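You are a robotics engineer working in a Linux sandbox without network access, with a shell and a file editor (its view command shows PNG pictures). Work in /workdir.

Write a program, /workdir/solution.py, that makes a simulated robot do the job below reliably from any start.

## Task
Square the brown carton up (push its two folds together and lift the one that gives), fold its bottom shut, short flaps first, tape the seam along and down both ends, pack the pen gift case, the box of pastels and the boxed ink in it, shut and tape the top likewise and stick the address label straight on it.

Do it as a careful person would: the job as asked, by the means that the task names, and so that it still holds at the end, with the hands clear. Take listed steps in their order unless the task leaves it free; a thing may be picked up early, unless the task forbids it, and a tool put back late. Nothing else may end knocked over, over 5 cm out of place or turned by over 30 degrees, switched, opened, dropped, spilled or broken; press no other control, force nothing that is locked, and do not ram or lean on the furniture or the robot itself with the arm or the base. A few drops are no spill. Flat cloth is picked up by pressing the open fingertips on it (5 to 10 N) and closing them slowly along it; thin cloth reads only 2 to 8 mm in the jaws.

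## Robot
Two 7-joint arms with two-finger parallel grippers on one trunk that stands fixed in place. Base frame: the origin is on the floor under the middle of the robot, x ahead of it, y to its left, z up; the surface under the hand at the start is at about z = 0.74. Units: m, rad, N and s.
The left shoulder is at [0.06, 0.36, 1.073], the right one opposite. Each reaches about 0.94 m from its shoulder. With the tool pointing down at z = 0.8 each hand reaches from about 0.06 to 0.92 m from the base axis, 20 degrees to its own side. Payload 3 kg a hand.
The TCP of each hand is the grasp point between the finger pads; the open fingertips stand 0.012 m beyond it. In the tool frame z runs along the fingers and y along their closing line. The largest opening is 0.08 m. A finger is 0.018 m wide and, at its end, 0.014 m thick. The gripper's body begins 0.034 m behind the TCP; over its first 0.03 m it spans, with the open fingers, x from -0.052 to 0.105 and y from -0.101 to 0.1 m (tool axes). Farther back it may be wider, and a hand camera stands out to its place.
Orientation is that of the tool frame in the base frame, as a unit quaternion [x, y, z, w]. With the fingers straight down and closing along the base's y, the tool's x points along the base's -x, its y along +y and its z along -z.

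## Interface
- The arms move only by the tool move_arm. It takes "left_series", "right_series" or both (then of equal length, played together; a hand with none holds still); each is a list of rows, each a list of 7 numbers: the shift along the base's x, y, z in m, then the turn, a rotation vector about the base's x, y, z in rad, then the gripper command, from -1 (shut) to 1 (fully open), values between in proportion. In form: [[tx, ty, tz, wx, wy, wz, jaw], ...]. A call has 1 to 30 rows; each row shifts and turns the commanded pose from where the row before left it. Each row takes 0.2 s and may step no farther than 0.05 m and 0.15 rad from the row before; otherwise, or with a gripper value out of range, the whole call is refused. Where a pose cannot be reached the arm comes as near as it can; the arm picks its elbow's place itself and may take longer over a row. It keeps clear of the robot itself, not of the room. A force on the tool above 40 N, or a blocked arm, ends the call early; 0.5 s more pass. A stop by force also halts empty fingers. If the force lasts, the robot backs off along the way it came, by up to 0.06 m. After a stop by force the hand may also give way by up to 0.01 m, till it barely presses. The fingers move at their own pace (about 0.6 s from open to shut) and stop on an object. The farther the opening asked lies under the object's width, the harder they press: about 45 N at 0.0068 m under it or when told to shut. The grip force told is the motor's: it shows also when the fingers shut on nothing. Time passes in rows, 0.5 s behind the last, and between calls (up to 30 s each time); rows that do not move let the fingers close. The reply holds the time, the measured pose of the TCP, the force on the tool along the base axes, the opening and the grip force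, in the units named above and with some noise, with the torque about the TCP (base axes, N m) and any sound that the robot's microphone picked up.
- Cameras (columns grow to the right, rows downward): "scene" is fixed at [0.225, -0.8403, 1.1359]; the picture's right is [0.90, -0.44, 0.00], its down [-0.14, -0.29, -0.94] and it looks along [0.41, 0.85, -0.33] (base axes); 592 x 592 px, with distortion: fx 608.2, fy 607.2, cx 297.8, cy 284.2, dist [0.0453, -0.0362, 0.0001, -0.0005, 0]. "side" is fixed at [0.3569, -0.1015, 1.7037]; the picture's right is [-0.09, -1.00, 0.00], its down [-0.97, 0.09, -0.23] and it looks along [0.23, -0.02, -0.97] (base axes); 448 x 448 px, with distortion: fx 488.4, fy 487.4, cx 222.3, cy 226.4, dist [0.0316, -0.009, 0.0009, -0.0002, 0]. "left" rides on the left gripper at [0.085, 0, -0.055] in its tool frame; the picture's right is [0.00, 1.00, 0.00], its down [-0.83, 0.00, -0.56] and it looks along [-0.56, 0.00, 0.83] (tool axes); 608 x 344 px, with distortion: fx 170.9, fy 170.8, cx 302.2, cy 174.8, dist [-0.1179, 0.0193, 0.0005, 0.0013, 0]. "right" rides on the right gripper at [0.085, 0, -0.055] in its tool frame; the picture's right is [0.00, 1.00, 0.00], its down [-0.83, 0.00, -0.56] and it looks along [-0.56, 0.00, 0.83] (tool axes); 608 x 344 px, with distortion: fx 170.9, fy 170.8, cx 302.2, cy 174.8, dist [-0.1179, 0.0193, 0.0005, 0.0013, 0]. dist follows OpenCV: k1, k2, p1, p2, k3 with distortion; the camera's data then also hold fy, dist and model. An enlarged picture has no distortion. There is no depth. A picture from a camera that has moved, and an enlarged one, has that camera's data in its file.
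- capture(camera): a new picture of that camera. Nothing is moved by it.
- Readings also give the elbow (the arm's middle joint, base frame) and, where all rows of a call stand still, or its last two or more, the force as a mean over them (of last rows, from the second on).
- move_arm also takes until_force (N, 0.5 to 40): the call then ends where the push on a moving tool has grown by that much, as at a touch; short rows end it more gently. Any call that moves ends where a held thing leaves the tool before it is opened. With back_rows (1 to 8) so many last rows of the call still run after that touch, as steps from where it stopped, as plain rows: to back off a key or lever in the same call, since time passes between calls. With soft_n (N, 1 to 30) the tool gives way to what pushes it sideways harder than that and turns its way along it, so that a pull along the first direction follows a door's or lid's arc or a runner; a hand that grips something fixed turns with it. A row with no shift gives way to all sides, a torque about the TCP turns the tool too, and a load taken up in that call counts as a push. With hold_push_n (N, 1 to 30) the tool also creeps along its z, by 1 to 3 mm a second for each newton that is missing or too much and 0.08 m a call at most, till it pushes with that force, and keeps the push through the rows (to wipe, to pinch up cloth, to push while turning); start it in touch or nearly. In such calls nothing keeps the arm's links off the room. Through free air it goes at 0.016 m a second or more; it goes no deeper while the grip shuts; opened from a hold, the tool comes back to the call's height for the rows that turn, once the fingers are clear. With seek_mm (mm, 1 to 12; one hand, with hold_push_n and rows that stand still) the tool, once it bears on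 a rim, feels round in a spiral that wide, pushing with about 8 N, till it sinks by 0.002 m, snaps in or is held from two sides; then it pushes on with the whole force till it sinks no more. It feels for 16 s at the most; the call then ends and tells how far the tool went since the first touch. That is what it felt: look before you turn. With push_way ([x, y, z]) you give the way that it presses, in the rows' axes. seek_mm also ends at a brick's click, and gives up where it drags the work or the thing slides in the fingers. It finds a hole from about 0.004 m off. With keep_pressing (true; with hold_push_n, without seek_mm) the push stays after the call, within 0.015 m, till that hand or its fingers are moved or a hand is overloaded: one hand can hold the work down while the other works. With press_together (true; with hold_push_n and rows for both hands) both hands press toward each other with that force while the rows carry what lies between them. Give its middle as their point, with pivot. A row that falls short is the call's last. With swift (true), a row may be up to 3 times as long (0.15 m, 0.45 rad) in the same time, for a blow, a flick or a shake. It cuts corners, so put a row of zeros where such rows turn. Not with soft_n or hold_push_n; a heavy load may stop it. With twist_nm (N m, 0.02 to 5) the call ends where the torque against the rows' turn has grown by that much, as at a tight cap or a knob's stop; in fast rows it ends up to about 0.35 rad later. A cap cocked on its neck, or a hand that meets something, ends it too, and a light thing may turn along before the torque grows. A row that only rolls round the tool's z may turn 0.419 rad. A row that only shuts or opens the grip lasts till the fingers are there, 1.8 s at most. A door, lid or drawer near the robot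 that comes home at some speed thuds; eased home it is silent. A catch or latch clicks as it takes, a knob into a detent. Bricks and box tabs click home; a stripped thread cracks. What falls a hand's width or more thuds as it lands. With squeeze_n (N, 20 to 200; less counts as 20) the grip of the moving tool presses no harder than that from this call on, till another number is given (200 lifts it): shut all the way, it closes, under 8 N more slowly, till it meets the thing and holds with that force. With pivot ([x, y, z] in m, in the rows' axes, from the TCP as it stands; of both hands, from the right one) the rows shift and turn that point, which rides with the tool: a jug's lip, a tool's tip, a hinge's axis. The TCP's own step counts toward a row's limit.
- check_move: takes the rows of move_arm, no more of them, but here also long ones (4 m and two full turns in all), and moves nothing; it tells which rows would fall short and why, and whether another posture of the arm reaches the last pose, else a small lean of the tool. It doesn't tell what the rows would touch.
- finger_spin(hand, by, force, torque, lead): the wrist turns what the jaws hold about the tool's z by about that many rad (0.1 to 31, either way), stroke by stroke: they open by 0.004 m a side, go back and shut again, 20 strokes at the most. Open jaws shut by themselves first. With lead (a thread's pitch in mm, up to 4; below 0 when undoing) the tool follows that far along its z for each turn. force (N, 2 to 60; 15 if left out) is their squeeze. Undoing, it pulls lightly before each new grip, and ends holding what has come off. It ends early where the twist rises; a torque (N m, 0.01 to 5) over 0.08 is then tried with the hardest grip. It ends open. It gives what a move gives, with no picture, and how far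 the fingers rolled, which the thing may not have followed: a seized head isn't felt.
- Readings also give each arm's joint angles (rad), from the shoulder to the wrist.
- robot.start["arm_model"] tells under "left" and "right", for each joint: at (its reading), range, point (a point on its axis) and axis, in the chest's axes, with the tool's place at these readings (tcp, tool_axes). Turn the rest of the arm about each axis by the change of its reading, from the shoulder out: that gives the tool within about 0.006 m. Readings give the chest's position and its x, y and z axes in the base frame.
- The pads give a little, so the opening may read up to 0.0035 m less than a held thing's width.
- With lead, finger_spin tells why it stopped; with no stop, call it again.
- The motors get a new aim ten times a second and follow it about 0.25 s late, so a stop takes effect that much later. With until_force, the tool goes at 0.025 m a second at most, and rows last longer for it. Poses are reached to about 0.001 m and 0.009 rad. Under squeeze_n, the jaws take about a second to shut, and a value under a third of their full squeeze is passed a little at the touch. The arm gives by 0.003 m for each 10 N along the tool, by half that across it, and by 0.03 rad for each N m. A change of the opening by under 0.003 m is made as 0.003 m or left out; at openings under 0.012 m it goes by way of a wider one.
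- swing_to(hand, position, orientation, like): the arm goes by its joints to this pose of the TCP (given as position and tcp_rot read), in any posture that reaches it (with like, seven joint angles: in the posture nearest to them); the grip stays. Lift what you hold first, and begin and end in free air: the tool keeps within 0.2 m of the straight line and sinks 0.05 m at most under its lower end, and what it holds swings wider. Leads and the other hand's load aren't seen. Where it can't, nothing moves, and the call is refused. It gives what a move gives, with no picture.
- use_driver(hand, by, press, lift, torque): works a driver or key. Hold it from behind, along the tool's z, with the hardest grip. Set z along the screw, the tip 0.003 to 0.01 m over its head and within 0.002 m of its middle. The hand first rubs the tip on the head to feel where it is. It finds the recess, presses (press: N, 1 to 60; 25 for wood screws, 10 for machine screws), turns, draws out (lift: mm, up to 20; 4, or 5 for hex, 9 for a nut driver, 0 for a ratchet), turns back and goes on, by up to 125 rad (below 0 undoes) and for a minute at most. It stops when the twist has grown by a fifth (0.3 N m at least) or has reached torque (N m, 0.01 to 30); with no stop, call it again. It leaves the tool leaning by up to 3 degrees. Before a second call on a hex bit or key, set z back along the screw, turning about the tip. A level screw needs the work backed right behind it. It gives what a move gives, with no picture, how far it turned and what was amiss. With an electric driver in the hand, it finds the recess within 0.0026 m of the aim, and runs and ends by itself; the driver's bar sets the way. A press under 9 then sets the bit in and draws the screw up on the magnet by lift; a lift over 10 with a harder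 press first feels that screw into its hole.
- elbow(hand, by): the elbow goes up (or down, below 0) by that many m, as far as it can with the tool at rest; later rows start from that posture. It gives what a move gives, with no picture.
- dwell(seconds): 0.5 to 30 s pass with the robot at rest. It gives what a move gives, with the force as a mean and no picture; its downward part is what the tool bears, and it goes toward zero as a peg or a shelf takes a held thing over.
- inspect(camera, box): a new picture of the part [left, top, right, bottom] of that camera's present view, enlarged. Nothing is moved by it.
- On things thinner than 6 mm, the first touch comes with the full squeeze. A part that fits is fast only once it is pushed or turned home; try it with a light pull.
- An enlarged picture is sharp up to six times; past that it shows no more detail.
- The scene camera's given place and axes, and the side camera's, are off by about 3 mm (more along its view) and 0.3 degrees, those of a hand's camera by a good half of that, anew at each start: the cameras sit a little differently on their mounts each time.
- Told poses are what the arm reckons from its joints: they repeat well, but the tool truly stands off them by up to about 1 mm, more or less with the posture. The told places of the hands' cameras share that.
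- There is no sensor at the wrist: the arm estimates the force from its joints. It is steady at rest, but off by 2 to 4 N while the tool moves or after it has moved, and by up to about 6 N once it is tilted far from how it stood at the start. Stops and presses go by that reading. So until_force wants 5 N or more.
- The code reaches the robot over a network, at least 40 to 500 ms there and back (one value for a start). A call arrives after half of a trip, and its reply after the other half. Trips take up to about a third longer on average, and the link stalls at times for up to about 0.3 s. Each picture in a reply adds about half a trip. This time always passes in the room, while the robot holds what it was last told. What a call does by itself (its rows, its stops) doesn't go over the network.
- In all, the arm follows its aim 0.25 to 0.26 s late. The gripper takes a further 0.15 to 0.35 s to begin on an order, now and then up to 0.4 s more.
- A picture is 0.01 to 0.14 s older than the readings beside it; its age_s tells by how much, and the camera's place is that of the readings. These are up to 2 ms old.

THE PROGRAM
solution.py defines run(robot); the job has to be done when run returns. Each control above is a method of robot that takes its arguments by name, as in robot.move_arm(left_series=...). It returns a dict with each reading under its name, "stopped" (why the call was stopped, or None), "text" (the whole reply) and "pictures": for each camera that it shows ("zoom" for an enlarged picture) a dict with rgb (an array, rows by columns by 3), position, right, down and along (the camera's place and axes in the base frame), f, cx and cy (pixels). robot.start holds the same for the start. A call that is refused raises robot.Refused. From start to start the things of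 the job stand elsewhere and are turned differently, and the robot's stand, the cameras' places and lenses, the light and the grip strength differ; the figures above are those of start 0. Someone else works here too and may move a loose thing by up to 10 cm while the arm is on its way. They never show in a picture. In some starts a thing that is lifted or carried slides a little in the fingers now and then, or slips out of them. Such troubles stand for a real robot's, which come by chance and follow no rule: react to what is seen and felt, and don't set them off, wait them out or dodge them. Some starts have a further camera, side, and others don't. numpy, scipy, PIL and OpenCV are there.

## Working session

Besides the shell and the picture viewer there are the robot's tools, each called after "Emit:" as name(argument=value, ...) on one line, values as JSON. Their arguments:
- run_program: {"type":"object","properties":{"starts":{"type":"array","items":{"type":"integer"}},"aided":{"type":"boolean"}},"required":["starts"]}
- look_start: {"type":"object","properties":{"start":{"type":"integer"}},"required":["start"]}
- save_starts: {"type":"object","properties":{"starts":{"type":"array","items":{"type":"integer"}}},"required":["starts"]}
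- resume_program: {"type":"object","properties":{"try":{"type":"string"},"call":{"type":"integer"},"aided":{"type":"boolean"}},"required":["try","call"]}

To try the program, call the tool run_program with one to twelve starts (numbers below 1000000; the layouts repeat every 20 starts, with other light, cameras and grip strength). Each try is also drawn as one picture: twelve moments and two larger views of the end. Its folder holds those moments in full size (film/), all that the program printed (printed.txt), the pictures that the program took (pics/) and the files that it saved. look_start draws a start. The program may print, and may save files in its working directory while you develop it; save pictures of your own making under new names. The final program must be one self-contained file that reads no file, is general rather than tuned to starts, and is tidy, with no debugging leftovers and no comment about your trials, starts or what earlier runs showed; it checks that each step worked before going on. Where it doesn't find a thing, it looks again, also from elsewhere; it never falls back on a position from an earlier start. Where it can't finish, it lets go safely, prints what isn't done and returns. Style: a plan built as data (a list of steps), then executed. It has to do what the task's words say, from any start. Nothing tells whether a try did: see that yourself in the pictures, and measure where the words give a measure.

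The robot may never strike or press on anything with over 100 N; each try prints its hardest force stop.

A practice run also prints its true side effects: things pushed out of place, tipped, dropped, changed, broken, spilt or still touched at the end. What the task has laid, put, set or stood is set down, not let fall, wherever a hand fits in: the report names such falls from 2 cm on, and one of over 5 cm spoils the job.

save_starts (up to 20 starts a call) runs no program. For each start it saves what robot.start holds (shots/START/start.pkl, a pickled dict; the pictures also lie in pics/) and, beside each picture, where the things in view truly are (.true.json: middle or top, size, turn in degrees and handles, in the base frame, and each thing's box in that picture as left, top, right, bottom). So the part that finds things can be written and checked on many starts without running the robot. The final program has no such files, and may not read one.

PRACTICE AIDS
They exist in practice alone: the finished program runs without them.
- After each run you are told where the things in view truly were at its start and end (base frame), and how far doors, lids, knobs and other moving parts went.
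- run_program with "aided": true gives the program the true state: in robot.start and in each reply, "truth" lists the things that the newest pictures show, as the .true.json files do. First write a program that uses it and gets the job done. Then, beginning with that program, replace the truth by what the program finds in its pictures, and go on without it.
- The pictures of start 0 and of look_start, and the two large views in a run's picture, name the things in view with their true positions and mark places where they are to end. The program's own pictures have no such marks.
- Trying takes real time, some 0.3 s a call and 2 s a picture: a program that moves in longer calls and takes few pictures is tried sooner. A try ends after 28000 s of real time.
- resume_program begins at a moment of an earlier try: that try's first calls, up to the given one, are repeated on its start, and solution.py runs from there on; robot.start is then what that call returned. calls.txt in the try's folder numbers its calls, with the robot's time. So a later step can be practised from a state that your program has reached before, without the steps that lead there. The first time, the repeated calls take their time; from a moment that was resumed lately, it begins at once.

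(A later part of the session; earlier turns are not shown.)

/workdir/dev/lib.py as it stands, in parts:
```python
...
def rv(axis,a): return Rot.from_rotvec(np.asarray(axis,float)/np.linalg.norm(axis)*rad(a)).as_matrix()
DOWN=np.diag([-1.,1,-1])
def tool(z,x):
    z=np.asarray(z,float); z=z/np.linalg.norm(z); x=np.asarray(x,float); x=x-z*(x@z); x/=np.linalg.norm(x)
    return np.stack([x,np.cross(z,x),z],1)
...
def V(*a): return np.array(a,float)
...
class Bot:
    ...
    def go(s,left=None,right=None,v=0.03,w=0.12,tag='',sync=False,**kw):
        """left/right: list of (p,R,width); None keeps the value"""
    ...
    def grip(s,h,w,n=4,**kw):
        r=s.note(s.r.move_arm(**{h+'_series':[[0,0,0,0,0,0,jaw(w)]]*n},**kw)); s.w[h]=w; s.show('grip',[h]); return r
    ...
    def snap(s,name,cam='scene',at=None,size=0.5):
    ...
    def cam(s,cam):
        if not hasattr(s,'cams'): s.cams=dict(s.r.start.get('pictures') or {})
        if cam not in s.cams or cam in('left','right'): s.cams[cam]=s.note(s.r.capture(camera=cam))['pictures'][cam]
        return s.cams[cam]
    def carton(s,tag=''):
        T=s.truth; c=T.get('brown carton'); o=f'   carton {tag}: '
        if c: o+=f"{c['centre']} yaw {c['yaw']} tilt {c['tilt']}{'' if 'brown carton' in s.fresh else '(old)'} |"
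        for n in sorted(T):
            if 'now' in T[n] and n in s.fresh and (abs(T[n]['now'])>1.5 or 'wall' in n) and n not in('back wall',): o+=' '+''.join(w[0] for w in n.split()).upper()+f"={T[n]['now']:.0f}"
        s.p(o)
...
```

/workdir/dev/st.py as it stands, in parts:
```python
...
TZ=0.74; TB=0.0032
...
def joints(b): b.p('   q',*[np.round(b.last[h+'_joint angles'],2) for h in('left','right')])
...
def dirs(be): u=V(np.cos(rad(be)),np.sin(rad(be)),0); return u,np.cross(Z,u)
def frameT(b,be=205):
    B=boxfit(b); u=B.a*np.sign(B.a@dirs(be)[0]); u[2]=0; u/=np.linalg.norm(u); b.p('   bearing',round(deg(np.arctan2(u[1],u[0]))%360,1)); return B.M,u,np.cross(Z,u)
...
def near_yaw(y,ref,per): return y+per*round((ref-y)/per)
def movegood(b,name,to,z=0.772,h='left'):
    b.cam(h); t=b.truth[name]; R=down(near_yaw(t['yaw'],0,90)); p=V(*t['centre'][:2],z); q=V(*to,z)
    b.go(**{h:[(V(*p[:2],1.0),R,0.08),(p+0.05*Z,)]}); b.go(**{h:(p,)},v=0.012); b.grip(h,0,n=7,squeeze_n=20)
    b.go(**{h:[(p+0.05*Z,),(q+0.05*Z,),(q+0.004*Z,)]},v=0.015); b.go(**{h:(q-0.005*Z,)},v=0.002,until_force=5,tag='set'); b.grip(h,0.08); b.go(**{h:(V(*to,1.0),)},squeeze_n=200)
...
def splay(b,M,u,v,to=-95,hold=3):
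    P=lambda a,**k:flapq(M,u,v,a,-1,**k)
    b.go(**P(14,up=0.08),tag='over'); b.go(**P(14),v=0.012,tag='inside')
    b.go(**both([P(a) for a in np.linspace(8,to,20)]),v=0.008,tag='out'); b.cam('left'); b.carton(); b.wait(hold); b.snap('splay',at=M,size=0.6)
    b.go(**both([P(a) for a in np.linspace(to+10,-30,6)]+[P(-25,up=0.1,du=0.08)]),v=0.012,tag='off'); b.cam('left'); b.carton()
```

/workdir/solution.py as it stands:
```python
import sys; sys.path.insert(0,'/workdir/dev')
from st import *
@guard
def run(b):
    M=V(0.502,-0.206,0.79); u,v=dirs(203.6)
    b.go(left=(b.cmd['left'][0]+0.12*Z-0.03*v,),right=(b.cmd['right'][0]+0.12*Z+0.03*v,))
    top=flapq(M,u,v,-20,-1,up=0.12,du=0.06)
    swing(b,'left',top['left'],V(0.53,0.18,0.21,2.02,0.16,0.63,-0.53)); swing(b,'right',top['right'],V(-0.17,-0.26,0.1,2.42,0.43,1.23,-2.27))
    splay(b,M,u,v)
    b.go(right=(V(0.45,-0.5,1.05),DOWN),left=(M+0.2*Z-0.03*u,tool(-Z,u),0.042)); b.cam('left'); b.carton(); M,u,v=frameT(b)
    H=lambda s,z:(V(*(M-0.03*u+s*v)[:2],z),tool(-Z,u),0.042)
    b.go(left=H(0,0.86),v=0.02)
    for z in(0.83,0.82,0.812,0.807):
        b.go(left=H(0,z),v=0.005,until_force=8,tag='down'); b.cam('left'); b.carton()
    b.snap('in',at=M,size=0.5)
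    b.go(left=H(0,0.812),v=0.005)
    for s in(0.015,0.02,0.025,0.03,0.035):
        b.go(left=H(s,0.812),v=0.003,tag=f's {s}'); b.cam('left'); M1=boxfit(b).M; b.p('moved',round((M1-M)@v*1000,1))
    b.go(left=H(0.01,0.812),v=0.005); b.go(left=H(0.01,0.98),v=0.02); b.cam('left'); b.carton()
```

Emit:
resume_program(try="074_start15", call=215, aided=true)

```text
start 15: the program ran to its end; ended at 508 s after 38 calls; force stops 0; side effects: none; picture: runs/075_start15/film.png
truly, at the start (base frame, m): brown carton middle [0.477, -0.254, 0.742], turned -92.0 degrees; pen gift case middle [0.391, 0.054, 0.753], turned -81.0 degrees; brown carton inside top [0.435, -0.253, 0.813], turned -92.0 degrees; box of pastels middle [0.493, 0.088, 0.752], turned -50.0 degrees; boxed ink middle [0.499, -0.033, 0.766], turned 167.0 degrees; address label middle [0.676, 0.021, 0.815], turned -76.0 degrees; brown carton back top flap middle [0.555, -0.398, 0.751], turned to 0.0 degrees (shut 90.0, open 0.0); brown carton right top flap middle [0.55, -0.432, 0.744], turned to -0.0 degrees (shut 90.0, open 0.0); brown carton back wall middle [0.471, -0.394, 0.751], turned to 178.0 degrees (shut 90.0, open 0.0); brown carton right wall middle [0.47, -0.429, 0.744], turned to 2.0 degrees (shut 90.0, open 0.0); blue tape gun middle [0.609, -0.6, 0.769], turned 2.0 degrees; label feeder middle [0.702, 0.027, 0.777], turned -76.0 degrees; brown carton back bottom flap middle [0.388, -0.391, 0.751], turned to 0.0 degrees (shut 90.0, open 0.0); brown carton right bottom flap middle [0.39, -0.426, 0.744], turned to -0.0 degrees (shut 90.0, open 0.0); brown carton front top flap middle [0.561, -0.258, 0.742], turned to 0.0 degrees (shut 90.0, open 0.0); carton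 leaflet middle [0.791, -0.285, 0.873], turned -90.0 degrees
truly, at the end (base frame, m): brown carton middle [0.474, -0.146, 0.79], turned 24.0 degrees; pen gift case middle [0.391, 0.054, 0.753], turned -81.0 degrees; brown carton inside top [0.503, -0.212, 0.748], turned 24.0 degrees; box of pastels middle [0.493, 0.088, 0.752], turned -50.0 degrees; boxed ink middle [0.586, 0.109, 0.766], turned 168.0 degrees; address label middle [0.676, 0.021, 0.815], turned -76.0 degrees; brown carton right top flap middle [0.603, -0.168, 0.87], turned to 0.3 degrees (shut 90.0, open 0.0); brown carton back top flap middle [0.549, -0.302, 0.859], turned to -54.4 degrees (shut 90.0, open 0.0); brown carton front top flap middle [0.462, -0.12, 0.859], turned to -54.1 degrees (shut 90.0, open 0.0); brown carton left top flap middle [0.408, -0.255, 0.87], turned to 0.0 degrees (shut 90.0, open 0.0); brown carton back wall middle [0.537, -0.276, 0.79], turned to 92.1 degrees (shut 90.0, open 0.0); brown carton right wall middle [0.603, -0.168, 0.79], turned to 87.9 degrees (shut 90.0, open 0.0); brown carton left wall middle [0.408, -0.255, 0.79], turned to 87.9 degrees (shut 90.0, open 0.0); brown carton right bottom flap middle [0.571, -0.183, 0.746], turned to 89.7 degrees (shut 90.0, open 0.0); brown carton back bottom flap middle [0.522, -0.243, 0.742], turned to 89.9 degrees (shut 90.0, open 0.0); brown carton front bottom flap middle [0.488, -0.179, 0.742], turned to 89.9 degrees (shut 90.0, open 0.0)
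truly, parts that move: brown carton back top flap turns from 90 (shut) to 0 (open) degrees: 0 at the start, -94.6 to 2 on the way, -54.4 at the end; brown carton right top flap turns from 90 (shut) to 0 (open) degrees: -0 at the start, -0 to 0.3 on the way, 0.3 at the end; brown carton back wall turns from 90 (shut) to 0 (open) degrees: 178 at the start, 92.1 to 178 on the way, 92.1 at the end; brown carton right wall turns from 90 (shut) to 0 (open) degrees: 2 at the start, 2 to 87.9 on the way, 87.9 at the end; brown carton back bottom flap turns from 90 (shut) to 0 (open) degrees: 0 at the start, 0 to 89.9 on the way, 89.9 at the end; brown carton right bottom flap turns from 90 (shut) to 0 (open) degrees: -0 at the start, -0 to 89.7 on the way, 89.7 at the end; brown carton front top flap turns from 90 (shut) to 0 (open) degrees: 0 at the start, -94.2 to 0.2 on the way, -54.1 at the end; brown carton front bottom flap turns from 90 (shut) to 0 (open) degrees: 90.1 at the start, 89.9 to 90.1 on the way, 89.9 at the end
```

```bash
cd /workdir; dev/see 3 1
```

```text
/workdir/runs/075_start15
[447]  |L 425,-80,1006 e1,1,-1 0d F-1,-1,-2 |R 545,-346,1006 e0,0,-1 0d F0,2,-4
swing left [ 0.64  0.25  0.14  1.99  0.17  0.58 -0.52] 0.000 1.04
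   got [ 0.64  0.25  0.14  1.99  0.18  0.59 -0.52] None
swing right [-0.13 -0.23  0.13  2.46  0.4   1.09 -2.2 ] 0.000 0.58
   got [-0.08 -0.22  0.09  2.45  0.39  1.09 -2.19] None
[458] over |L 518,-144,976 e-1,0,0 0d F-2,2,-1 |R 485,-268,975 e-1,0,0 0d F-1,0,-2
[460] inside |L 518,-144,896 e-1,0,1 0d F0,1,-1 |R 485,-268,896 e0,0,0 0d F1,0,-1
[465] out |L 492,-83,851 e0,0,4 0d F1,1,5 |R 512,-330,850 e0,0,2 0d F1,5,4
   carton : [0.47, -0.141, 0.79] yaw 24.0 tilt 90 | BBF=90 BTF=-94 FBF=90 FTF=-94 LW=88 RBF=90 RW=88
[474] off |L 541,-95,996 e0,0,0 0d F0,1,-2 |R 463,-318,996 e0,-1,0 0d F0,0,-2
   carton : [0.47, -0.141, 0.79] yaw 24.0 tilt 90 | BBF=90 BTF=-54 FTF=-54 LBF=90 LW=88 RBF=90 RW=88
[479]  |L 529,-193,991 e-1,1,1 1d F-1,2,-1 |R 449,-500,1050 e-1,0,0 0d F0,0,-1
   carton : [0.47, -0.141, 0.79] yaw 24.0 tilt 90 | BBF=90 BTF=-54 FBF=90 FTF=-54 LW=88 RBF=90 RW=88
   box M[ 0.502 -0.206  0.79 ] a[0.91 0.41 0.  ] b[ 0.41 -0.91  0.  ] th87.9 1e-06
   bearing 204.0
[482]  |L 528,-192,860 e-1,1,1 0d F1,2,-2
[484] down |L 528,-193,831 e-1,0,1 0d F0,1,-2
   carton : [0.47, -0.141, 0.79] yaw 24.0 tilt 90 | BBF=90 BTF=-54 FBF=90 FTF=-54 LBF=90 RBF=90 RW=88
[486] down |L 528,-193,821 e-1,0,1 0d F0,2,-2
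   carton : [0.47, -0.141, 0.79] yaw 24.0 tilt 90 | BBF=90 BTF=-54 FBF=90 FTF=-54 LBF=90 LW=88 RBF=90 RW=88
[488] down |L 528,-194,819 e0,0,0 0d F0,1,0 STOP row 2 (left hand): F changed by as much as was a
   carton : [0.47, -0.141, 0.79] yaw 24.0 tilt 90 | BBF=90 BTF=-58 FBF=90 FTF=-57 LBF=90 LW=88 RBF=90 RW=88
[490] down |L 528,-194,816 e0,0,0 0d F0,0,1 STOP row 3 (left hand): F changed by as much as was a
   carton : [0.47, -0.141, 0.79] yaw 24.0 tilt 90 | BBF=90 BTF=-64 FBF=90 FTF=-63 LBF=90 LW=88 RBF=90 RW=88
[493]  |L 528,-193,816 e0,0,4 0d F-1,0,6
[495] s 0.015 |L 534,-205,814 e-1,2,2 0d F-3,4,7
   box M[ 0.507 -0.215  0.79 ] a[ 0.91  0.41 -0.  ] b[ 0.41 -0.91 -0.  ] th87.9 1e-06
moved 10.3
[496] s 0.02 |L 537,-211,814 e0,1,2 0d F-2,4,5
   box M[ 0.509 -0.22   0.79 ] a[ 0.91  0.41 -0.  ] b[ 0.41 -0.91  0.  ] th87.9 1e-06
moved 16.0
[498] s 0.025 |L 539,-215,814 e0,1,2 0d F-1,4,5
   box M[ 0.511 -0.224  0.79 ] a[ 0.91  0.4  -0.  ] b[ 0.4  -0.91  0.  ] th88.0 2e-06
moved 20.3
[500] s 0.03 |L 541,-219,814 e-1,2,2 0d F-1,3,5
   box M[ 0.513 -0.228  0.79 ] a[ 0.91  0.41 -0.  ] b[ 0.41 -0.91 -0.  ] th87.9 2e-06
moved 24.6
[502] s 0.035 |L 543,-224,814 e0,1,2 0d F-2,5,5
   box M[ 0.515 -0.232  0.79 ] a[ 0.92  0.4  -0.  ] b[ 0.4  -0.92 -0.  ] th88.0 2e-06
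moved 29.6
[504]  |L 533,-203,814 e0,0,2 0d F0,0,4
[507]  |L 533,-201,979 e0,2,-1 0d F1,2,-2
   carton : [0.474, -0.146, 0.79] yaw 24.0 tilt 90 | BBF=90 BTF=-54 FBF=90 FTF=-54 LW=88 RBF=90 RW=88
```

View /workdir/tmp/v.png

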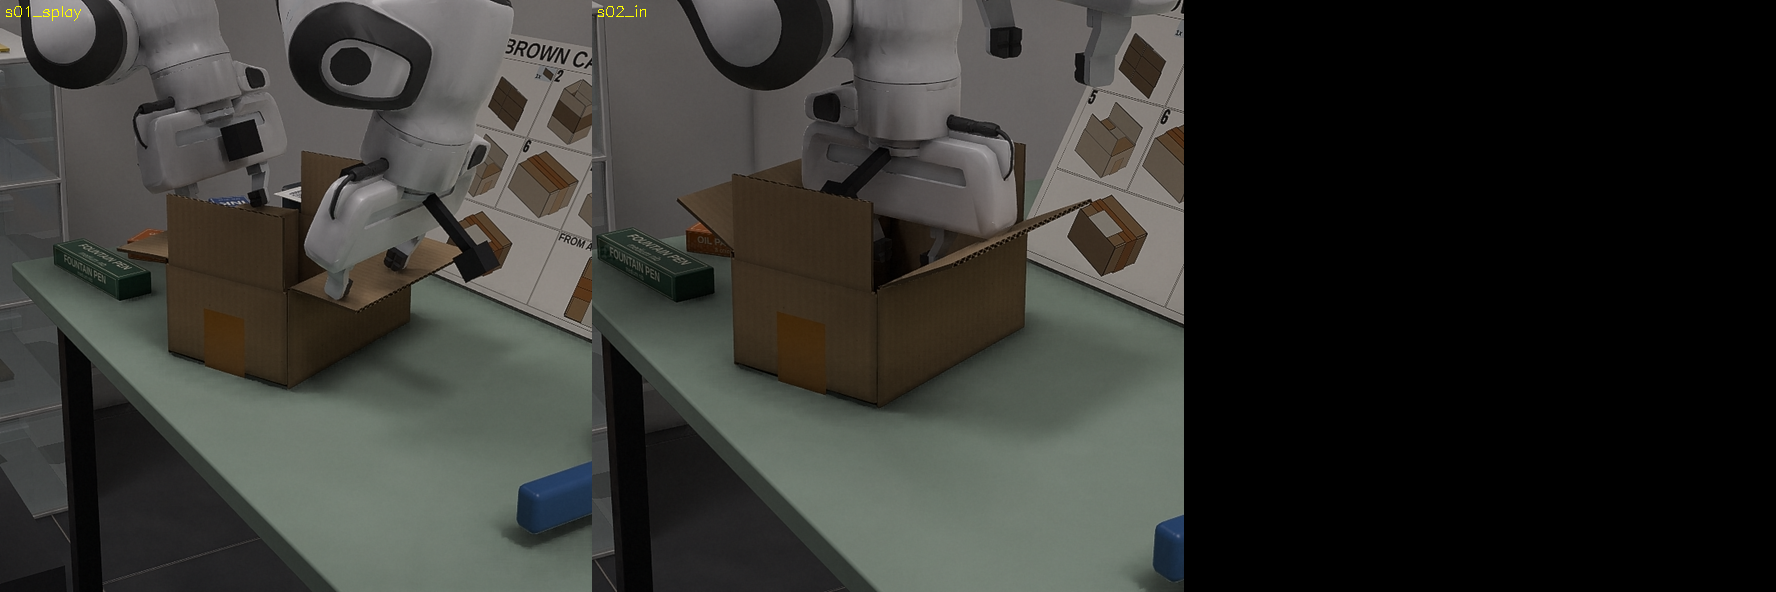

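```bash
cd /workdir; python3 - <<'EOF'
s=open('solution.py').read()
s=s.replace("splay(b,M,u,v)","splay(b,M,u,v,-132)").replace("(0.83,0.82,0.812,0.807)","(0.82,0.812,0.807,0.803)").replace("b.snap('in',at=M,size=0.5)\n    ","")
open('solution.py','w').write(s)
EOF
```

```text
(no output)
```

Emit:
resume_program(try="074_start15", call=215, aided=true)

```text
start 15: the program ran to its end; ended at 507 s after 37 calls; force stops 0; side effects: none; picture: runs/076_start15/film.png
truly, at the start (base frame, m): brown carton middle [0.477, -0.254, 0.742], turned -92.0 degrees; pen gift case middle [0.391, 0.054, 0.753], turned -81.0 degrees; brown carton inside top [0.435, -0.253, 0.813], turned -92.0 degrees; box of pastels middle [0.493, 0.088, 0.752], turned -50.0 degrees; boxed ink middle [0.499, -0.033, 0.766], turned 167.0 degrees; address label middle [0.676, 0.021, 0.815], turned -76.0 degrees; brown carton back top flap middle [0.555, -0.398, 0.751], turned to 0.0 degrees (shut 90.0, open 0.0); brown carton right top flap middle [0.55, -0.432, 0.744], turned to -0.0 degrees (shut 90.0, open 0.0); brown carton back wall middle [0.471, -0.394, 0.751], turned to 178.0 degrees (shut 90.0, open 0.0); brown carton right wall middle [0.47, -0.429, 0.744], turned to 2.0 degrees (shut 90.0, open 0.0); blue tape gun middle [0.609, -0.6, 0.769], turned 2.0 degrees; label feeder middle [0.702, 0.027, 0.777], turned -76.0 degrees; brown carton back bottom flap middle [0.388, -0.391, 0.751], turned to 0.0 degrees (shut 90.0, open 0.0); brown carton right bottom flap middle [0.39, -0.426, 0.744], turned to -0.0 degrees (shut 90.0, open 0.0); brown carton front top flap middle [0.561, -0.258, 0.742], turned to 0.0 degrees (shut 90.0, open 0.0); carton leaflet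 middle [0.791, -0.285, 0.873], turned -90.0 degrees
truly, at the end (base frame, m): brown carton middle [0.48, -0.146, 0.79], turned 21.0 degrees; pen gift case middle [0.391, 0.054, 0.753], turned -81.0 degrees; brown carton inside top [0.506, -0.213, 0.748], turned 21.0 degrees; box of pastels middle [0.493, 0.088, 0.752], turned -50.0 degrees; boxed ink middle [0.586, 0.109, 0.766], turned 168.0 degrees; address label middle [0.676, 0.021, 0.815], turned -76.0 degrees; brown carton right top flap middle [0.608, -0.173, 0.87], turned to 0.3 degrees (shut 90.0, open 0.0); brown carton left top flap middle [0.409, -0.25, 0.87], turned to 0.0 degrees (shut 90.0, open 0.0); brown carton back top flap middle [0.549, -0.311, 0.845], turned to -79.5 degrees (shut 90.0, open 0.0); brown carton front top flap middle [0.468, -0.113, 0.844], turned to -80.2 degrees (shut 90.0, open 0.0); brown carton back wall middle [0.536, -0.278, 0.79], turned to 92.1 degrees (shut 90.0, open 0.0); brown carton right wall middle [0.608, -0.174, 0.79], turned to 87.9 degrees (shut 90.0, open 0.0); brown carton left wall middle [0.409, -0.25, 0.79], turned to 87.9 degrees (shut 90.0, open 0.0); brown carton right bottom flap middle [0.575, -0.187, 0.746], turned to 89.7 degrees (shut 90.0, open 0.0); brown carton back bottom flap middle [0.524, -0.245, 0.742], turned to 89.9 degrees (shut 90.0, open 0.0); brown carton front bottom flap middle [0.493, -0.179, 0.742], turned to 89.9 degrees (shut 90.0, open 0.0)
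truly, parts that move: brown carton back top flap turns from 90 (shut) to 0 (open) degrees: 0 at the start, -135.1 to 1.4 on the way, -79.5 at the end; brown carton right top flap turns from 90 (shut) to 0 (open) degrees: -0 at the start, -0 to 0.3 on the way, 0.3 at the end; brown carton back wall turns from 90 (shut) to 0 (open) degrees: 178 at the start, 92.1 to 178 on the way, 92.1 at the end; brown carton right wall turns from 90 (shut) to 0 (open) degrees: 2 at the start, 2 to 87.9 on the way, 87.9 at the end; brown carton back bottom flap turns from 90 (shut) to 0 (open) degrees: 0 at the start, 0 to 90 on the way, 89.9 at the end; brown carton right bottom flap turns from 90 (shut) to 0 (open) degrees: -0 at the start, -0 to 89.7 on the way, 89.7 at the end; brown carton front top flap turns from 90 (shut) to 0 (open) degrees: 0 at the start, -136.8 to 0 on the way, -80.2 at the end; brown carton left top flap turns from 90 (shut) to 0 (open) degrees: 0 at the start, 0 to 0 on the way, 0 at the end
```

```bash
cd /workdir; dev/see 3 1 | grep -v box | tail -32
```

```text
[458] over |L 518,-144,975 e0,0,0 0d F-2,2,-1 |R 485,-268,974 e-1,0,-1 0d F-1,0,-2
[460] inside |L 519,-145,896 e0,-1,0 0d F0,0,-1 |R 485,-268,895 e0,0,0 0d F1,0,-1
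[465] out |L 496,-89,824 e1,0,5 1d F-2,3,8 |R 510,-324,821 e1,-1,2 0d F2,1,6
   carton : [0.47, -0.141, 0.79] yaw 24.0 tilt 90 | BBF=90 BTF=-135 FBF=90 FTF=-136 LW=88 RBF=90 RW=88
[475] off |L 541,-95,996 e1,0,0 0d F1,2,-2 |R 463,-318,995 e0,0,-1 0d F-1,0,-2
   carton : [0.471, -0.14, 0.79] yaw 23.0 tilt 90 | BBF=90 BTF=-80 FTF=-80 LBF=90 LW=88 RBF=90 RW=88
[480]  |L 528,-194,990 e-1,0,0 0d F0,1,-2 |R 449,-501,1050 e-1,-1,0 0d F-1,0,-1
   carton : [0.471, -0.14, 0.79] yaw 23.0 tilt 90 | BBF=90 BTF=-80 FBF=90 FTF=-80 LW=88 RBF=90 RW=88
   bearing 203.2
[483]  |L 528,-193,861 e-1,0,1 0d F0,3,-1
[485] down |L 528,-193,820 e0,0,1 0d F0,2,-1
   carton : [0.471, -0.14, 0.79] yaw 23.0 tilt 90 | BBF=90 BTF=-80 FBF=90 FTF=-80 LBF=90 LW=88 RBF=90 RW=88
[487] down |L 529,-193,813 e0,0,1 0d F0,1,0
   carton : [0.471, -0.14, 0.79] yaw 23.0 tilt 90 | BBF=90 BTF=-80 FBF=90 FTF=-80 LBF=90 LW=88 RBF=90 RW=88
[489] down |L 529,-193,809 e0,0,2 0d F-1,1,1
   carton : [0.471, -0.14, 0.79] yaw 23.0 tilt 90 | BBF=90 BTF=-81 FBF=90 FTF=-81 LBF=90 LW=88 RBF=90 RW=88
[490] down |L 529,-194,807 e0,0,4 0d F-1,2,5
   carton : [0.471, -0.14, 0.79] yaw 23.0 tilt 90 | BBF=90 BTF=-85 FBF=90 FTF=-86 LBF=90 LW=88 RBF=90 RW=88
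[492]  |L 529,-193,812 e0,0,0 0d F0,1,-1
[494] s 0.015 |L 534,-208,813 e-1,-1,1 0d F-1,2,-1
moved -0.2
[496] s 0.02 |L 536,-212,813 e-1,0,1 0d F-1,1,-1
moved -0.1
[498] s 0.025 |L 538,-217,813 e0,-1,1 0d F0,2,0
moved 0.8
[500] s 0.03 |L 540,-221,813 e-1,0,1 0d F-1,2,0
moved 4.8
[502] s 0.035 |L 542,-225,813 e0,0,1 0d F0,2,0
moved 9.6
[504]  |L 532,-203,813 e-1,0,1 0d F0,2,-2
[507]  |L 533,-202,980 e0,0,1 0d F0,2,-2
   carton : [0.48, -0.146, 0.79] yaw 21.0 tilt 90 | BBF=90 BTF=-80 FBF=90 FTF=-80 LW=88 RBF=90 RW=88
```

```bash
cd /workdir; cat >> dev/st.py <<'EOF'
def pack(b,name,off,above,pitch,a,s,be,zt,pick_be):
    b.go(left=(V(0.42,0.0,1.0),DOWN,0.08)); b.cam('left'); t=b.truth[name]; L,W,H=t['size']; M,u,v=frameT(b)
    y=near_yaw(t['yaw'],pick_be,180 if off else 90); d=dirs(y)[0]; n=np.cross(Z,d)
    p=V(*t['centre'][:2],TZ+H+above)-off*d; R=rv(n,-pitch)@tool(-Z,d); w=min(W+0.02,0.08)
    b.go(left=[(p+0.15*Z,R,w),(p+0.03*Z,)],w=0.14); b.go(left=(p,),v=0.008,tag='on'); b.grip('left',0,n=7,squeeze_n=20)
    b.go(left=[(p+0.03*Z,),(V(*p[:2],1.0),)],v=0.015,tag='lift'); b.cam('left'); b.p(b.truth[name])
    q=M+a*u+s*v; q[2]=1.0; b0=deg(np.arctan2(u[1],u[0]))%360; R=tool(-Z,dirs(b0+be)[0])
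    b.go(left=[((q+b.cmd['left'][0])/2,tool(-Z,dirs((y+b0+be)/2)[0])),(q,R)],v=0.02,tag='over'); joints(b); b.cam('left'); b.p(b.truth[name])
    q[2]=zt; b.go(left=(q+0.03*Z,),v=0.015); b.go(left=(q,),v=0.004,tag='down'); b.cam('left'); b.p(b.truth[name]); b.carton()
    b.grip('left',W+0.005); b.cam('left'); b.p(b.truth[name]); b.go(left=(q+0.03*Z,),v=0.008); b.go(left=(q+0.16*Z,),squeeze_n=200); b.snap('packed','left',at=M,size=0.3); b.carton()
    if be>90: b.go(left=(q+0.19*Z,tool(-Z,dirs(b0+90)[0])))
EOF
cat > solution.py <<'EOF'
import sys; sys.path.insert(0,'/workdir/dev')
from st import *
@guard
def run(b):
    pack(b,'pen gift case',0.066,0.004,13,-0.047,0.021,10,0.809,270)
    pack(b,'box of pastels',0.036,0.004,25,0.045,-0.017,190,0.809,300)
    pack(b,'boxed ink',0,-0.006,0,-0.003,-0.016,0,0.7705+0.046,200)
EOF
tail -1 runs/076_start15/calls.txt
```

```text
252 507.0 s capture
```

Emit:
resume_program(try="076_start15", call=252, aided=true)

```text
start 15: the program ran to its end; ended at 620 s after 56 calls; force stops 0; side effects: none; picture: runs/077_start15/film.png
truly, at the start (base frame, m): brown carton middle [0.477, -0.254, 0.742], turned -92.0 degrees; pen gift case middle [0.391, 0.054, 0.753], turned -81.0 degrees; brown carton inside top [0.435, -0.253, 0.813], turned -92.0 degrees; box of pastels middle [0.493, 0.088, 0.752], turned -50.0 degrees; boxed ink middle [0.499, -0.033, 0.766], turned 167.0 degrees; address label middle [0.676, 0.021, 0.815], turned -76.0 degrees; brown carton back top flap middle [0.555, -0.398, 0.751], turned to 0.0 degrees (shut 90.0, open 0.0); brown carton right top flap middle [0.55, -0.432, 0.744], turned to -0.0 degrees (shut 90.0, open 0.0); brown carton back wall middle [0.471, -0.394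, 0.751], turned to 178.0 degrees (shut 90.0, open 0.0); brown carton right wall middle [0.47, -0.429, 0.744], turned to 2.0 degrees (shut 90.0, open 0.0); blue tape gun middle [0.609, -0.6, 0.769], turned 2.0 degrees; label feeder middle [0.702, 0.027, 0.777], turned -76.0 degrees; brown carton back bottom flap middle [0.388, -0.391, 0.751], turned to 0.0 degrees (shut 90.0, open 0.0); brown carton right bottom flap middle [0.39, -0.426, 0.744], turned to -0.0 degrees (shut 90.0, open 0.0); brown carton front top flap middle [0.561, -0.258, 0.742], turned to 0.0 degrees (shut 90.0, open 0.0); carton leaflet middle [0.791, -0.285, 0.873], turned -90.0 degrees
truly, at the end (base frame, m): brown carton middle [0.483, -0.147, 0.79], turned 20.0 degrees; pen gift case middle [0.513, -0.245, 0.76], turned -149.0 degrees; brown carton inside top [0.508, -0.214, 0.748], turned 20.0 degrees; box of pastels middle [0.494, 0.062, 0.752], turned -45.0 degrees; boxed ink middle [0.586, 0.109, 0.766], turned 168.0 degrees; address label middle [0.676, 0.021, 0.815], turned -76.0 degrees; brown carton front top flap middle [0.471, -0.114, 0.844], turned to -80.1 degrees (shut 90.0, open 0.0); label feeder middle [0.702, 0.027, 0.777], turned -76.0 degrees; brown carton back top flap middle [0.55, -0.313, 0.845], turned to -79.5 degrees (shut 90.0, open 0.0); brown carton left top flap middle [0.41, -0.251, 0.87], turned to 0.0 degrees (shut 90.0, open 0.0); brown carton right top flap middle [0.611, -0.177, 0.87], turned to 0.3 degrees (shut 90.0, open 0.0); brown carton right wall middle [0.611, -0.177, 0.79], turned to 87.9 degrees (shut 90.0, open 0.0); blue tape gun middle [0.611, -0.6, 0.769], turned 2.0 degrees; brown carton back wall middle [0.538, -0.28, 0.79], turned to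 92.1 degrees (shut 90.0, open 0.0); brown carton left wall middle [0.41, -0.25, 0.79], turned to 87.9 degrees (shut 90.0, open 0.0); brown carton front bottom flap middle [0.496, -0.18, 0.742], turned to 89.9 degrees (shut 90.0, open 0.0)
truly, parts that move: brown carton back top flap turns from 90 (shut) to 0 (open) degrees: 0 at the start, -135.1 to 1.4 on the way, -79.5 at the end; brown carton right top flap turns from 90 (shut) to 0 (open) degrees: -0 at the start, -0 to 0.3 on the way, 0.3 at the end; brown carton back wall turns from 90 (shut) to 0 (open) degrees: 178 at the start, 92.1 to 178 on the way, 92.1 at the end; brown carton right wall turns from 90 (shut) to 0 (open) degrees: 2 at the start, 2 to 87.9 on the way, 87.9 at the end; brown carton back bottom flap turns from 90 (shut) to 0 (open) degrees: 0 at the start, 0 to 90 on the way, 89.9 at the end; brown carton right bottom flap turns from 90 (shut) to 0 (open) degrees: -0 at the start, -0 to 89.7 on the way, 89.7 at the end; brown carton front top flap turns from 90 (shut) to 0 (open) degrees: 0 at the start, -136.8 to 0 on the way, -80.1 at the end; brown carton left top flap turns from 90 (shut) to 0 (open) degrees: 0 at the start, 0 to 0 on the way, 0 at the end
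```

```bash
cd /workdir; dev/see 3 0.8 | grep -v ' box' | sed "s/'name': //; s/'size.*'yaw'/yaw/; s/, 'box.*//"
```

```text
/workdir/runs/077_start15
[510]  |L 420,0,1000 e0,0,0 0d F0,1,-2
   bearing 201.0
[515]  |L 381,119,800 e0,0,0 0d F-1,1,-2
[517] on |L 381,119,769 e1,0,-1 0d F0,1,-2
[520] grip |L 381,119,769 e1,0,-1 0d F1,1,-2 o41.3/20
[524] lift |L 381,120,1000 e0,1,0 0d F1,2,-2 o41.3/20
{'pen gift case', 'centre': [0.391, 0.055, 0.983], yaw: -81.0, 'tilt': 0, 'foot_top_z': [0.97, 0.996]}
[530] over |L 561,-215,999 e2,0,-1 0d F0,2,-3 o41.3/20
   q [ 0.67  0.81  0.31  1.06 -0.23  1.29  1.5 ] [-0.6  -0.39  0.24  2.53  0.11  1.   -0.44]
{'pen gift case', 'centre': [0.509, -0.246, 0.968], yaw: -149.0, 'tilt': 13, 'foot_top_z': [0.938, 0.999]}
[534]  |L 562,-215,840 e2,0,1 0d F1,2,-2 o41.3/20
[536] down |L 562,-215,809 e2,0,0 0d F-1,1,-1 o41.3/20
{'pen gift case', 'centre': [0.51, -0.246, 0.778], yaw: -149.0, 'tilt': 13, 'foot_top_z': [0.748, 0.808]}
   carton : [0.481, -0.146, 0.79] yaw 21.0 tilt 90 | BBF=90 BTF=-86 FBF=90 FTF=-80 LBF=90 LW=88 RBF=90 RW=88
[538] grip |L 562,-214,809 e2,0,0 0d F-1,2,0
{'pen gift case', 'centre': [0.513, -0.245, 0.76], yaw: -149.0, 'tilt': 0, 'foot_top_z': [0.747, 0.773]}
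[541]  |L 562,-214,838 e2,0,-1 0d F0,0,-1
[543]  |L 561,-215,969 e2,0,0 0d F1,2,-2
   carton : [0.483, -0.147, 0.79] yaw 20.0 tilt 90 | BBF=90 BTF=-80 FBF=90 FTF=-80 LW=88 RBF=90 RW=88
[547]  |L 422,0,999 e2,0,-1 0d F-1,2,0
   bearing 200.1
[552]  |L 471,114,798 e1,-1,0 0d F-1,0,-1
[554] on |L 472,115,767 e2,-1,-1 0d F0,0,-2
[558] grip |L 472,115,768 e2,-1,0 0d F0,0,-2 o51.7/21
[562] lift |L 471,115,999 e2,-1,-1 0d F1,0,-4 o51.7/21
{'box of pastels', 'centre': [0.493, 0.088, 0.984], yaw: -50.0, 'tilt': 0, 'foot_top_z': [0.972, 0.996]}
[564] over |L 471,85,999 e8,298,-1 75d F-1,2,-2 o51.7/20
   q [-0.9  -1.15  1.34  2.47  1.46  1.21  2.08] [-0.63 -0.4   0.27  2.53  0.13  1.   -0.46]
{'box of pastels', 'centre': [0.495, 0.062, 0.981], yaw: -43.0, 'tilt': 5, 'foot_top_z': [0.965, 0.997]}
[568]  |L 471,86,839 e8,299,0 75d F-1,0,-1 o51.7/21
[570] down |L 470,85,808 e8,298,-1 75d F-1,0,-3 o51.7/20
{'box of pastels', 'centre': [0.495, 0.062, 0.79], yaw: -43.0, 'tilt': 5, 'foot_top_z': [0.774, 0.806]}
   carton : [0.483, -0.147, 0.79] yaw 20.0 tilt 90 | BTF=-80 FBF=90 FTF=-80 LBF=90 LW=88 RBF=90 RW=88
[573] grip |L 470,85,808 e8,298,-1 75d F-1,-1,-2
{'box of pastels', 'centre': [0.494, 0.062, 0.752], yaw: -45.0, 'tilt': 0, 'foot_top_z': [0.74, 0.764]}
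[575]  |L 471,85,838 e8,298,-1 75d F-1,0,-1
[577]  |L 471,85,969 e8,298,0 75d F0,1,-2
   carton : [0.483, -0.147, 0.79] yaw 20.0 tilt 90 | BTF=-80 FBF=90 FTF=-80 LW=88 RW=88
[582]  |L 470,85,998 e8,298,-1 75d F2,0,-2
[586]  |L 428,298,1000 e9,298,0 75d F2,2,-1
   bearing 200.1
[590]  |L 593,407,816 e7,298,0 75d F1,1,0
[591] on |L 594,407,786 e8,298,0 75d F-1,2,0
[597] grip |L 594,407,786 e8,298,0 75d F-1,1,0
[601] lift |L 594,407,1001 e8,298,1 75d F0,3,-3
{'boxed ink', 'centre': [0.586, 0.109, 0.766], yaw: 168.0, 'tilt': 0, 'foot_top_z': [0.74, 0.792]}
[606] over |L 515,99,1001 e7,297,1 75d F1,1,0
   q [-1.43 -0.54  1.85  1.96  0.33  1.36 -0.65] [-0.63 -0.4   0.27  2.53  0.13  1.   -0.45]
{'boxed ink', 'centre': [0.586, 0.109, 0.766], yaw: 168.0, 'tilt': 0, 'foot_top_z': [0.74, 0.792]}
[609]  |L 516,100,847 e8,298,0 75d F1,0,0
[612] down |L 515,100,816 e8,297,0 75d F1,0,-2
{'boxed ink', 'centre': [0.586, 0.109, 0.766], yaw: 168.0, 'tilt': 0, 'foot_top_z': [0.74, 0.792]}
   carton : [0.483, -0.147, 0.79] yaw 20.0 tilt 90 | BTF=-80 FBF=90 FTF=-80 LBF=90 RBF=90 RW=88
[614] grip |L 515,100,816 e8,297,0 75d F1,0,-2
{'boxed ink', 'centre': [0.586, 0.109, 0.766], yaw: 168.0, 'tilt': 0, 'foot_top_z': [0.74, 0.792]}
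[617]  |L 515,100,846 e7,297,0 75d F1,0,-3
[619]  |L 515,100,977 e7,298,0 75d F1,2,-3
   carton : [0.483, -0.147, 0.79] yaw 20.0 tilt 90 | BTF=-80 FBF=90 FTF=-80 LW=88 RW=88
```

```bash
cd /workdir; sed -n '253,275p' runs/077_start15/calls.txt | tr '\n' ';'; sed -i 's/if be>90: b.go(left=(q+0.19\*Z,tool(-Z,dirs(b0+90)\[0\])))/if be<-90: b.go(left=(q+0.19*Z,tool(-Z,dirs(b0-90)[0])))/' dev/st.py; cat > solution.py <<'EOF'
import sys; sys.path.insert(0,'/workdir/dev')
from st import *
@guard
def run(b):
    pack(b,'box of pastels',0.036,0.004,25,0.045,-0.017,-170,0.809,130)
    pack(b,'boxed ink',0,-0.006,0,-0.003,-0.016,0,0.7705+0.046,180)
EOF
```

```text
253 507.6 s capture;254 510.2 s move_arm;255 510.6 s capture;256 515.1 s move_arm;257 516.8 s move_arm;258 520.3 s move_arm;259 524.3 s move_arm;260 524.7 s capture;261 530.0 s move_arm;262 530.3 s capture;263 533.6 s move_arm;264 536.0 s move_arm;265 536.4 s capture;266 538.5 s move_arm;267 538.9 s capture;268 540.7 s move_arm;269 542.6 s move_arm;270 543.0 s capture;271 543.5 s inspect;272 546.6 s move_arm;273 547.0 s capture;274 552.2 s move_arm;275 554.0 s move_arm;
```

Emit:
resume_program(try="077_start15", call=271, aided=true)

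```text
start 15: the program ran to its end; ended at 553 s after 6 calls; force stops 1, the hardest at 40 N; side effects: none; picture: runs/078_start15/film.png
truly, at the start (base frame, m): brown carton middle [0.477, -0.254, 0.742], turned -92.0 degrees; pen gift case middle [0.391, 0.054, 0.753], turned -81.0 degrees; brown carton inside top [0.435, -0.253, 0.813], turned -92.0 degrees; box of pastels middle [0.493, 0.088, 0.752], turned -50.0 degrees; boxed ink middle [0.499, -0.033, 0.766], turned 167.0 degrees; address label middle [0.676, 0.021, 0.815], turned -76.0 degrees; brown carton back top flap middle [0.555, -0.398, 0.751], turned to 0.0 degrees (shut 90.0, open 0.0); brown carton right top flap middle [0.55, -0.432, 0.744], turned to -0.0 degrees (shut 90.0, open 0.0); brown carton back wall middle [0.471, -0.394, 0.751], turned to 178.0 degrees (shut 90.0, open 0.0); brown carton right wall middle [0.47, -0.429, 0.744], turned to 2.0 degrees (shut 90.0, open 0.0); blue tape gun middle [0.609, -0.6, 0.769], turned 2.0 degrees; label feeder middle [0.702, 0.027, 0.777], turned -76.0 degrees; brown carton back bottom flap middle [0.388, -0.391, 0.751], turned to 0.0 degrees (shut 90.0, open 0.0); brown carton right bottom flap middle [0.39, -0.426, 0.744], turned to -0.0 degrees (shut 90.0, open 0.0); brown carton front top flap middle [0.561, -0.258, 0.742], turned to 0.0 degrees (shut 90.0, open 0.0); carton leaflet middle [0.791, -0.285, 0.873], turned -90.0 degrees
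truly, at the end (base frame, m): brown carton middle [0.483, -0.147, 0.79], turned 20.0 degrees; pen gift case middle [0.513, -0.245, 0.76], turned -149.0 degrees; brown carton inside top [0.508, -0.214, 0.748], turned 20.0 degrees; box of pastels middle [0.493, 0.088, 0.752], turned -50.0 degrees; boxed ink middle [0.586, 0.109, 0.766], turned 168.0 degrees; address label middle [0.676, 0.021, 0.815], turned -76.0 degrees; brown carton front top flap middle [0.471, -0.114, 0.844], turned to -80.1 degrees (shut 90.0, open 0.0); label feeder middle [0.702, 0.027, 0.777], turned -76.0 degrees; brown carton front bottom flap middle [0.496, -0.18, 0.742], turned to 89.9 degrees (shut 90.0, open 0.0); brown carton right wall middle [0.611, -0.177, 0.79], turned to 87.9 degrees (shut 90.0, open 0.0); brown carton right bottom flap middle [0.578, -0.19, 0.746], turned to 89.7 degrees (shut 90.0, open 0.0); brown carton right top flap middle [0.611, -0.177, 0.87], turned to 0.3 degrees (shut 90.0, open 0.0); brown carton back top flap middle [0.55, -0.313, 0.845], turned to -79.5 degrees (shut 90.0, open 0.0); brown carton left bottom flap middle [0.443, -0.237, 0.746], turned to 89.7 degrees (shut 90.0, open 0.0); brown carton left top flap middle [0.41, -0.251, 0.87], turned to 0.0 degrees (shut 90.0, open 0.0); brown carton back bottom flap middle [0.525, -0.247, 0.742], turned to 89.9 degrees (shut 90.0, open 0.0)
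truly, parts that move: brown carton back top flap turns from 90 (shut) to 0 (open) degrees: 0 at the start, -85.8 to 0 on the way, -79.5 at the end; brown carton right top flap turns from 90 (shut) to 0 (open) degrees: -0 at the start, -0 to 0.3 on the way, 0.3 at the end; brown carton back wall turns from 90 (shut) to 0 (open) degrees: 178 at the start, 92.1 to 178 on the way, 92.1 at the end; brown carton right wall turns from 90 (shut) to 0 (open) degrees: 2 at the start, 2 to 87.9 on the way, 87.9 at the end; brown carton back bottom flap turns from 90 (shut) to 0 (open) degrees: 0 at the start, 0 to 89.9 on the way, 89.9 at the end; brown carton right bottom flap turns from 90 (shut) to 0 (open) degrees: -0 at the start, -0 to 89.7 on the way, 89.7 at the end; brown carton front top flap turns from 90 (shut) to 0 (open) degrees: 0 at the start, -80.2 to 0 on the way, -80.1 at the end; brown carton left top flap turns from 90 (shut) to 0 (open) degrees: 0 at the start, 0 to 0 on the way, 0 at the end
```

```bash
cd /workdir; dev/see 3 0.8 | grep -v ' box M' | sed "s/'name': //; s/'size.*'yaw'/yaw/; s/, 'box.*//"
```

```text
/workdir/runs/078_start15
[547]  |L 420,2,1000 e0,2,0 0d F0,1,-1
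   bearing 200.1
[550]  |L 516,61,798 e0,0,0 0d F0,2,-1
[552] on |L 516,61,788 e0,0,0 0d F0,1,-1 STOP row 3 (left hand): F passed its limit at 40 N (t
ABORT 
```

View /workdir/tmp/v.png

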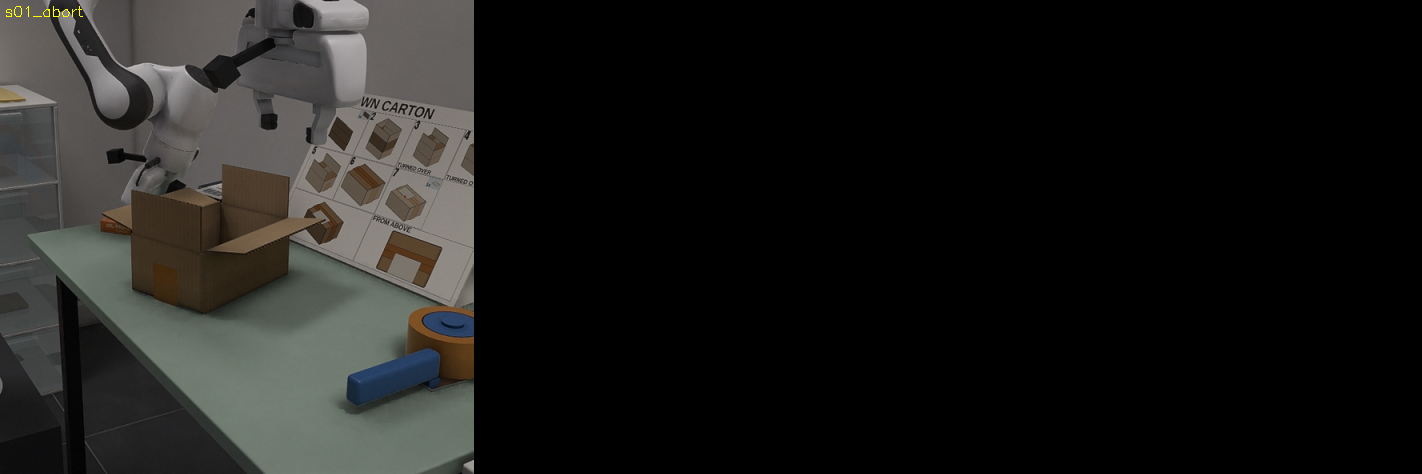

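```bash
cd /workdir; cat > solution.py <<'EOF'
import sys; sys.path.insert(0,'/workdir/dev')
from st import *
@guard
def run(b):
    b.go(left=(V(0.5,0.05,1.0),DOWN,0.08)); movegood(b,'boxed ink',(0.36,0.10))
    pack(b,'box of pastels',0.036,0.004,25,0.045,-0.017,-170,0.809,130)
    pack(b,'boxed ink',0,-0.006,0,-0.003,-0.016,0,0.7705+0.046,180)
EOF
```

```text
(no output)
```

Emit:
resume_program(try="077_start15", call=271, aided=true)

```text
start 15: the program ran to its end; ended at 641 s after 47 calls; force stops 0; side effects: none; picture: runs/079_start15/film.png
truly, at the start (base frame, m): brown carton middle [0.477, -0.254, 0.742], turned -92.0 degrees; pen gift case middle [0.391, 0.054, 0.753], turned -81.0 degrees; brown carton inside top [0.435, -0.253, 0.813], turned -92.0 degrees; box of pastels middle [0.493, 0.088, 0.752], turned -50.0 degrees; boxed ink middle [0.499, -0.033, 0.766], turned 167.0 degrees; address label middle [0.676, 0.021, 0.815], turned -76.0 degrees; brown carton back top flap middle [0.555, -0.398, 0.751], turned to 0.0 degrees (shut 90.0, open 0.0); brown carton right top flap middle [0.55, -0.432, 0.744], turned to -0.0 degrees (shut 90.0, open 0.0); brown carton back wall middle [0.471, -0.394, 0.751], turned to 178.0 degrees (shut 90.0, open 0.0); brown carton right wall middle [0.47, -0.429, 0.744], turned to 2.0 degrees (shut 90.0, open 0.0); blue tape gun middle [0.609, -0.6, 0.769], turned 2.0 degrees; label feeder middle [0.702, 0.027, 0.777], turned -76.0 degrees; brown carton back bottom flap middle [0.388, -0.391, 0.751], turned to 0.0 degrees (shut 90.0, open 0.0); brown carton right bottom flap middle [0.39, -0.426, 0.744], turned to -0.0 degrees (shut 90.0, open 0.0); brown carton front top flap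 middle [0.561, -0.258, 0.742], turned to 0.0 degrees (shut 90.0, open 0.0); carton leaflet middle [0.791, -0.285, 0.873], turned -90.0 degrees
truly, at the end (base frame, m): brown carton middle [0.483, -0.146, 0.79], turned 20.0 degrees; pen gift case middle [0.512, -0.244, 0.76], turned -149.0 degrees; brown carton inside top [0.507, -0.213, 0.748], turned 20.0 degrees; box of pastels middle [0.477, -0.201, 0.758], turned -150.0 degrees; boxed ink middle [0.507, -0.196, 0.798], turned -160.0 degrees; address label middle [0.676, 0.021, 0.815], turned -76.0 degrees; brown carton right top flap middle [0.61, -0.176, 0.87], turned to 0.3 degrees (shut 90.0, open 0.0); brown carton left top flap middle [0.408, -0.249, 0.87], turned to -1.4 degrees (shut 90.0, open 0.0); brown carton front top flap middle [0.471, -0.112, 0.844], turned to -80.4 degrees (shut 90.0, open 0.0); brown carton back top flap middle [0.548, -0.312, 0.845], turned to -79.3 degrees (shut 90.0, open 0.0); brown carton back wall middle [0.536, -0.279, 0.79], turned to 92.1 degrees (shut 90.0, open 0.0); brown carton right wall middle [0.61, -0.176, 0.79], turned to 87.9 degrees (shut 90.0, open 0.0); brown carton left wall middle [0.409, -0.249, 0.79], turned to 87.9 degrees (shut 90.0, open 0.0); brown carton front bottom flap middle [0.495, -0.179, 0.742], turned to 89.9 degrees (shut 90.0, open 0.0); brown carton back bottom flap middle [0.524, -0.245, 0.742], turned to 89.9 degrees (shut 90.0, open 0.0); brown carton right bottom flap middle [0.577, -0.189, 0.746], turned to 89.7 degrees (shut 90.0, open 0.0)
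truly, parts that move: brown carton back top flap turns from 90 (shut) to 0 (open) degrees: 0 at the start, -79.5 to 0 on the way, -79.3 at the end; brown carton right top flap turns from 90 (shut) to 0 (open) degrees: -0 at the start, -0 to 0.3 on the way, 0.3 at the end; brown carton back wall turns from 90 (shut) to 0 (open) degrees: 178 at the start, 92.1 to 178 on the way, 92.1 at the end; brown carton right wall turns from 90 (shut) to 0 (open) degrees: 2 at the start, 2 to 87.9 on the way, 87.9 at the end; brown carton back bottom flap turns from 90 (shut) to 0 (open) degrees: 0 at the start, 0 to 89.9 on the way, 89.9 at the end; brown carton right bottom flap turns from 90 (shut) to 0 (open) degrees: -0 at the start, -0 to 89.7 on the way, 89.7 at the end; brown carton front top flap turns from 90 (shut) to 0 (open) degrees: 0 at the start, -83.7 to 0 on the way, -80.4 at the end; brown carton left top flap turns from 90 (shut) to 0 (open) degrees: 0 at the start, -2.4 to 0 on the way, -1.4 at the end
```

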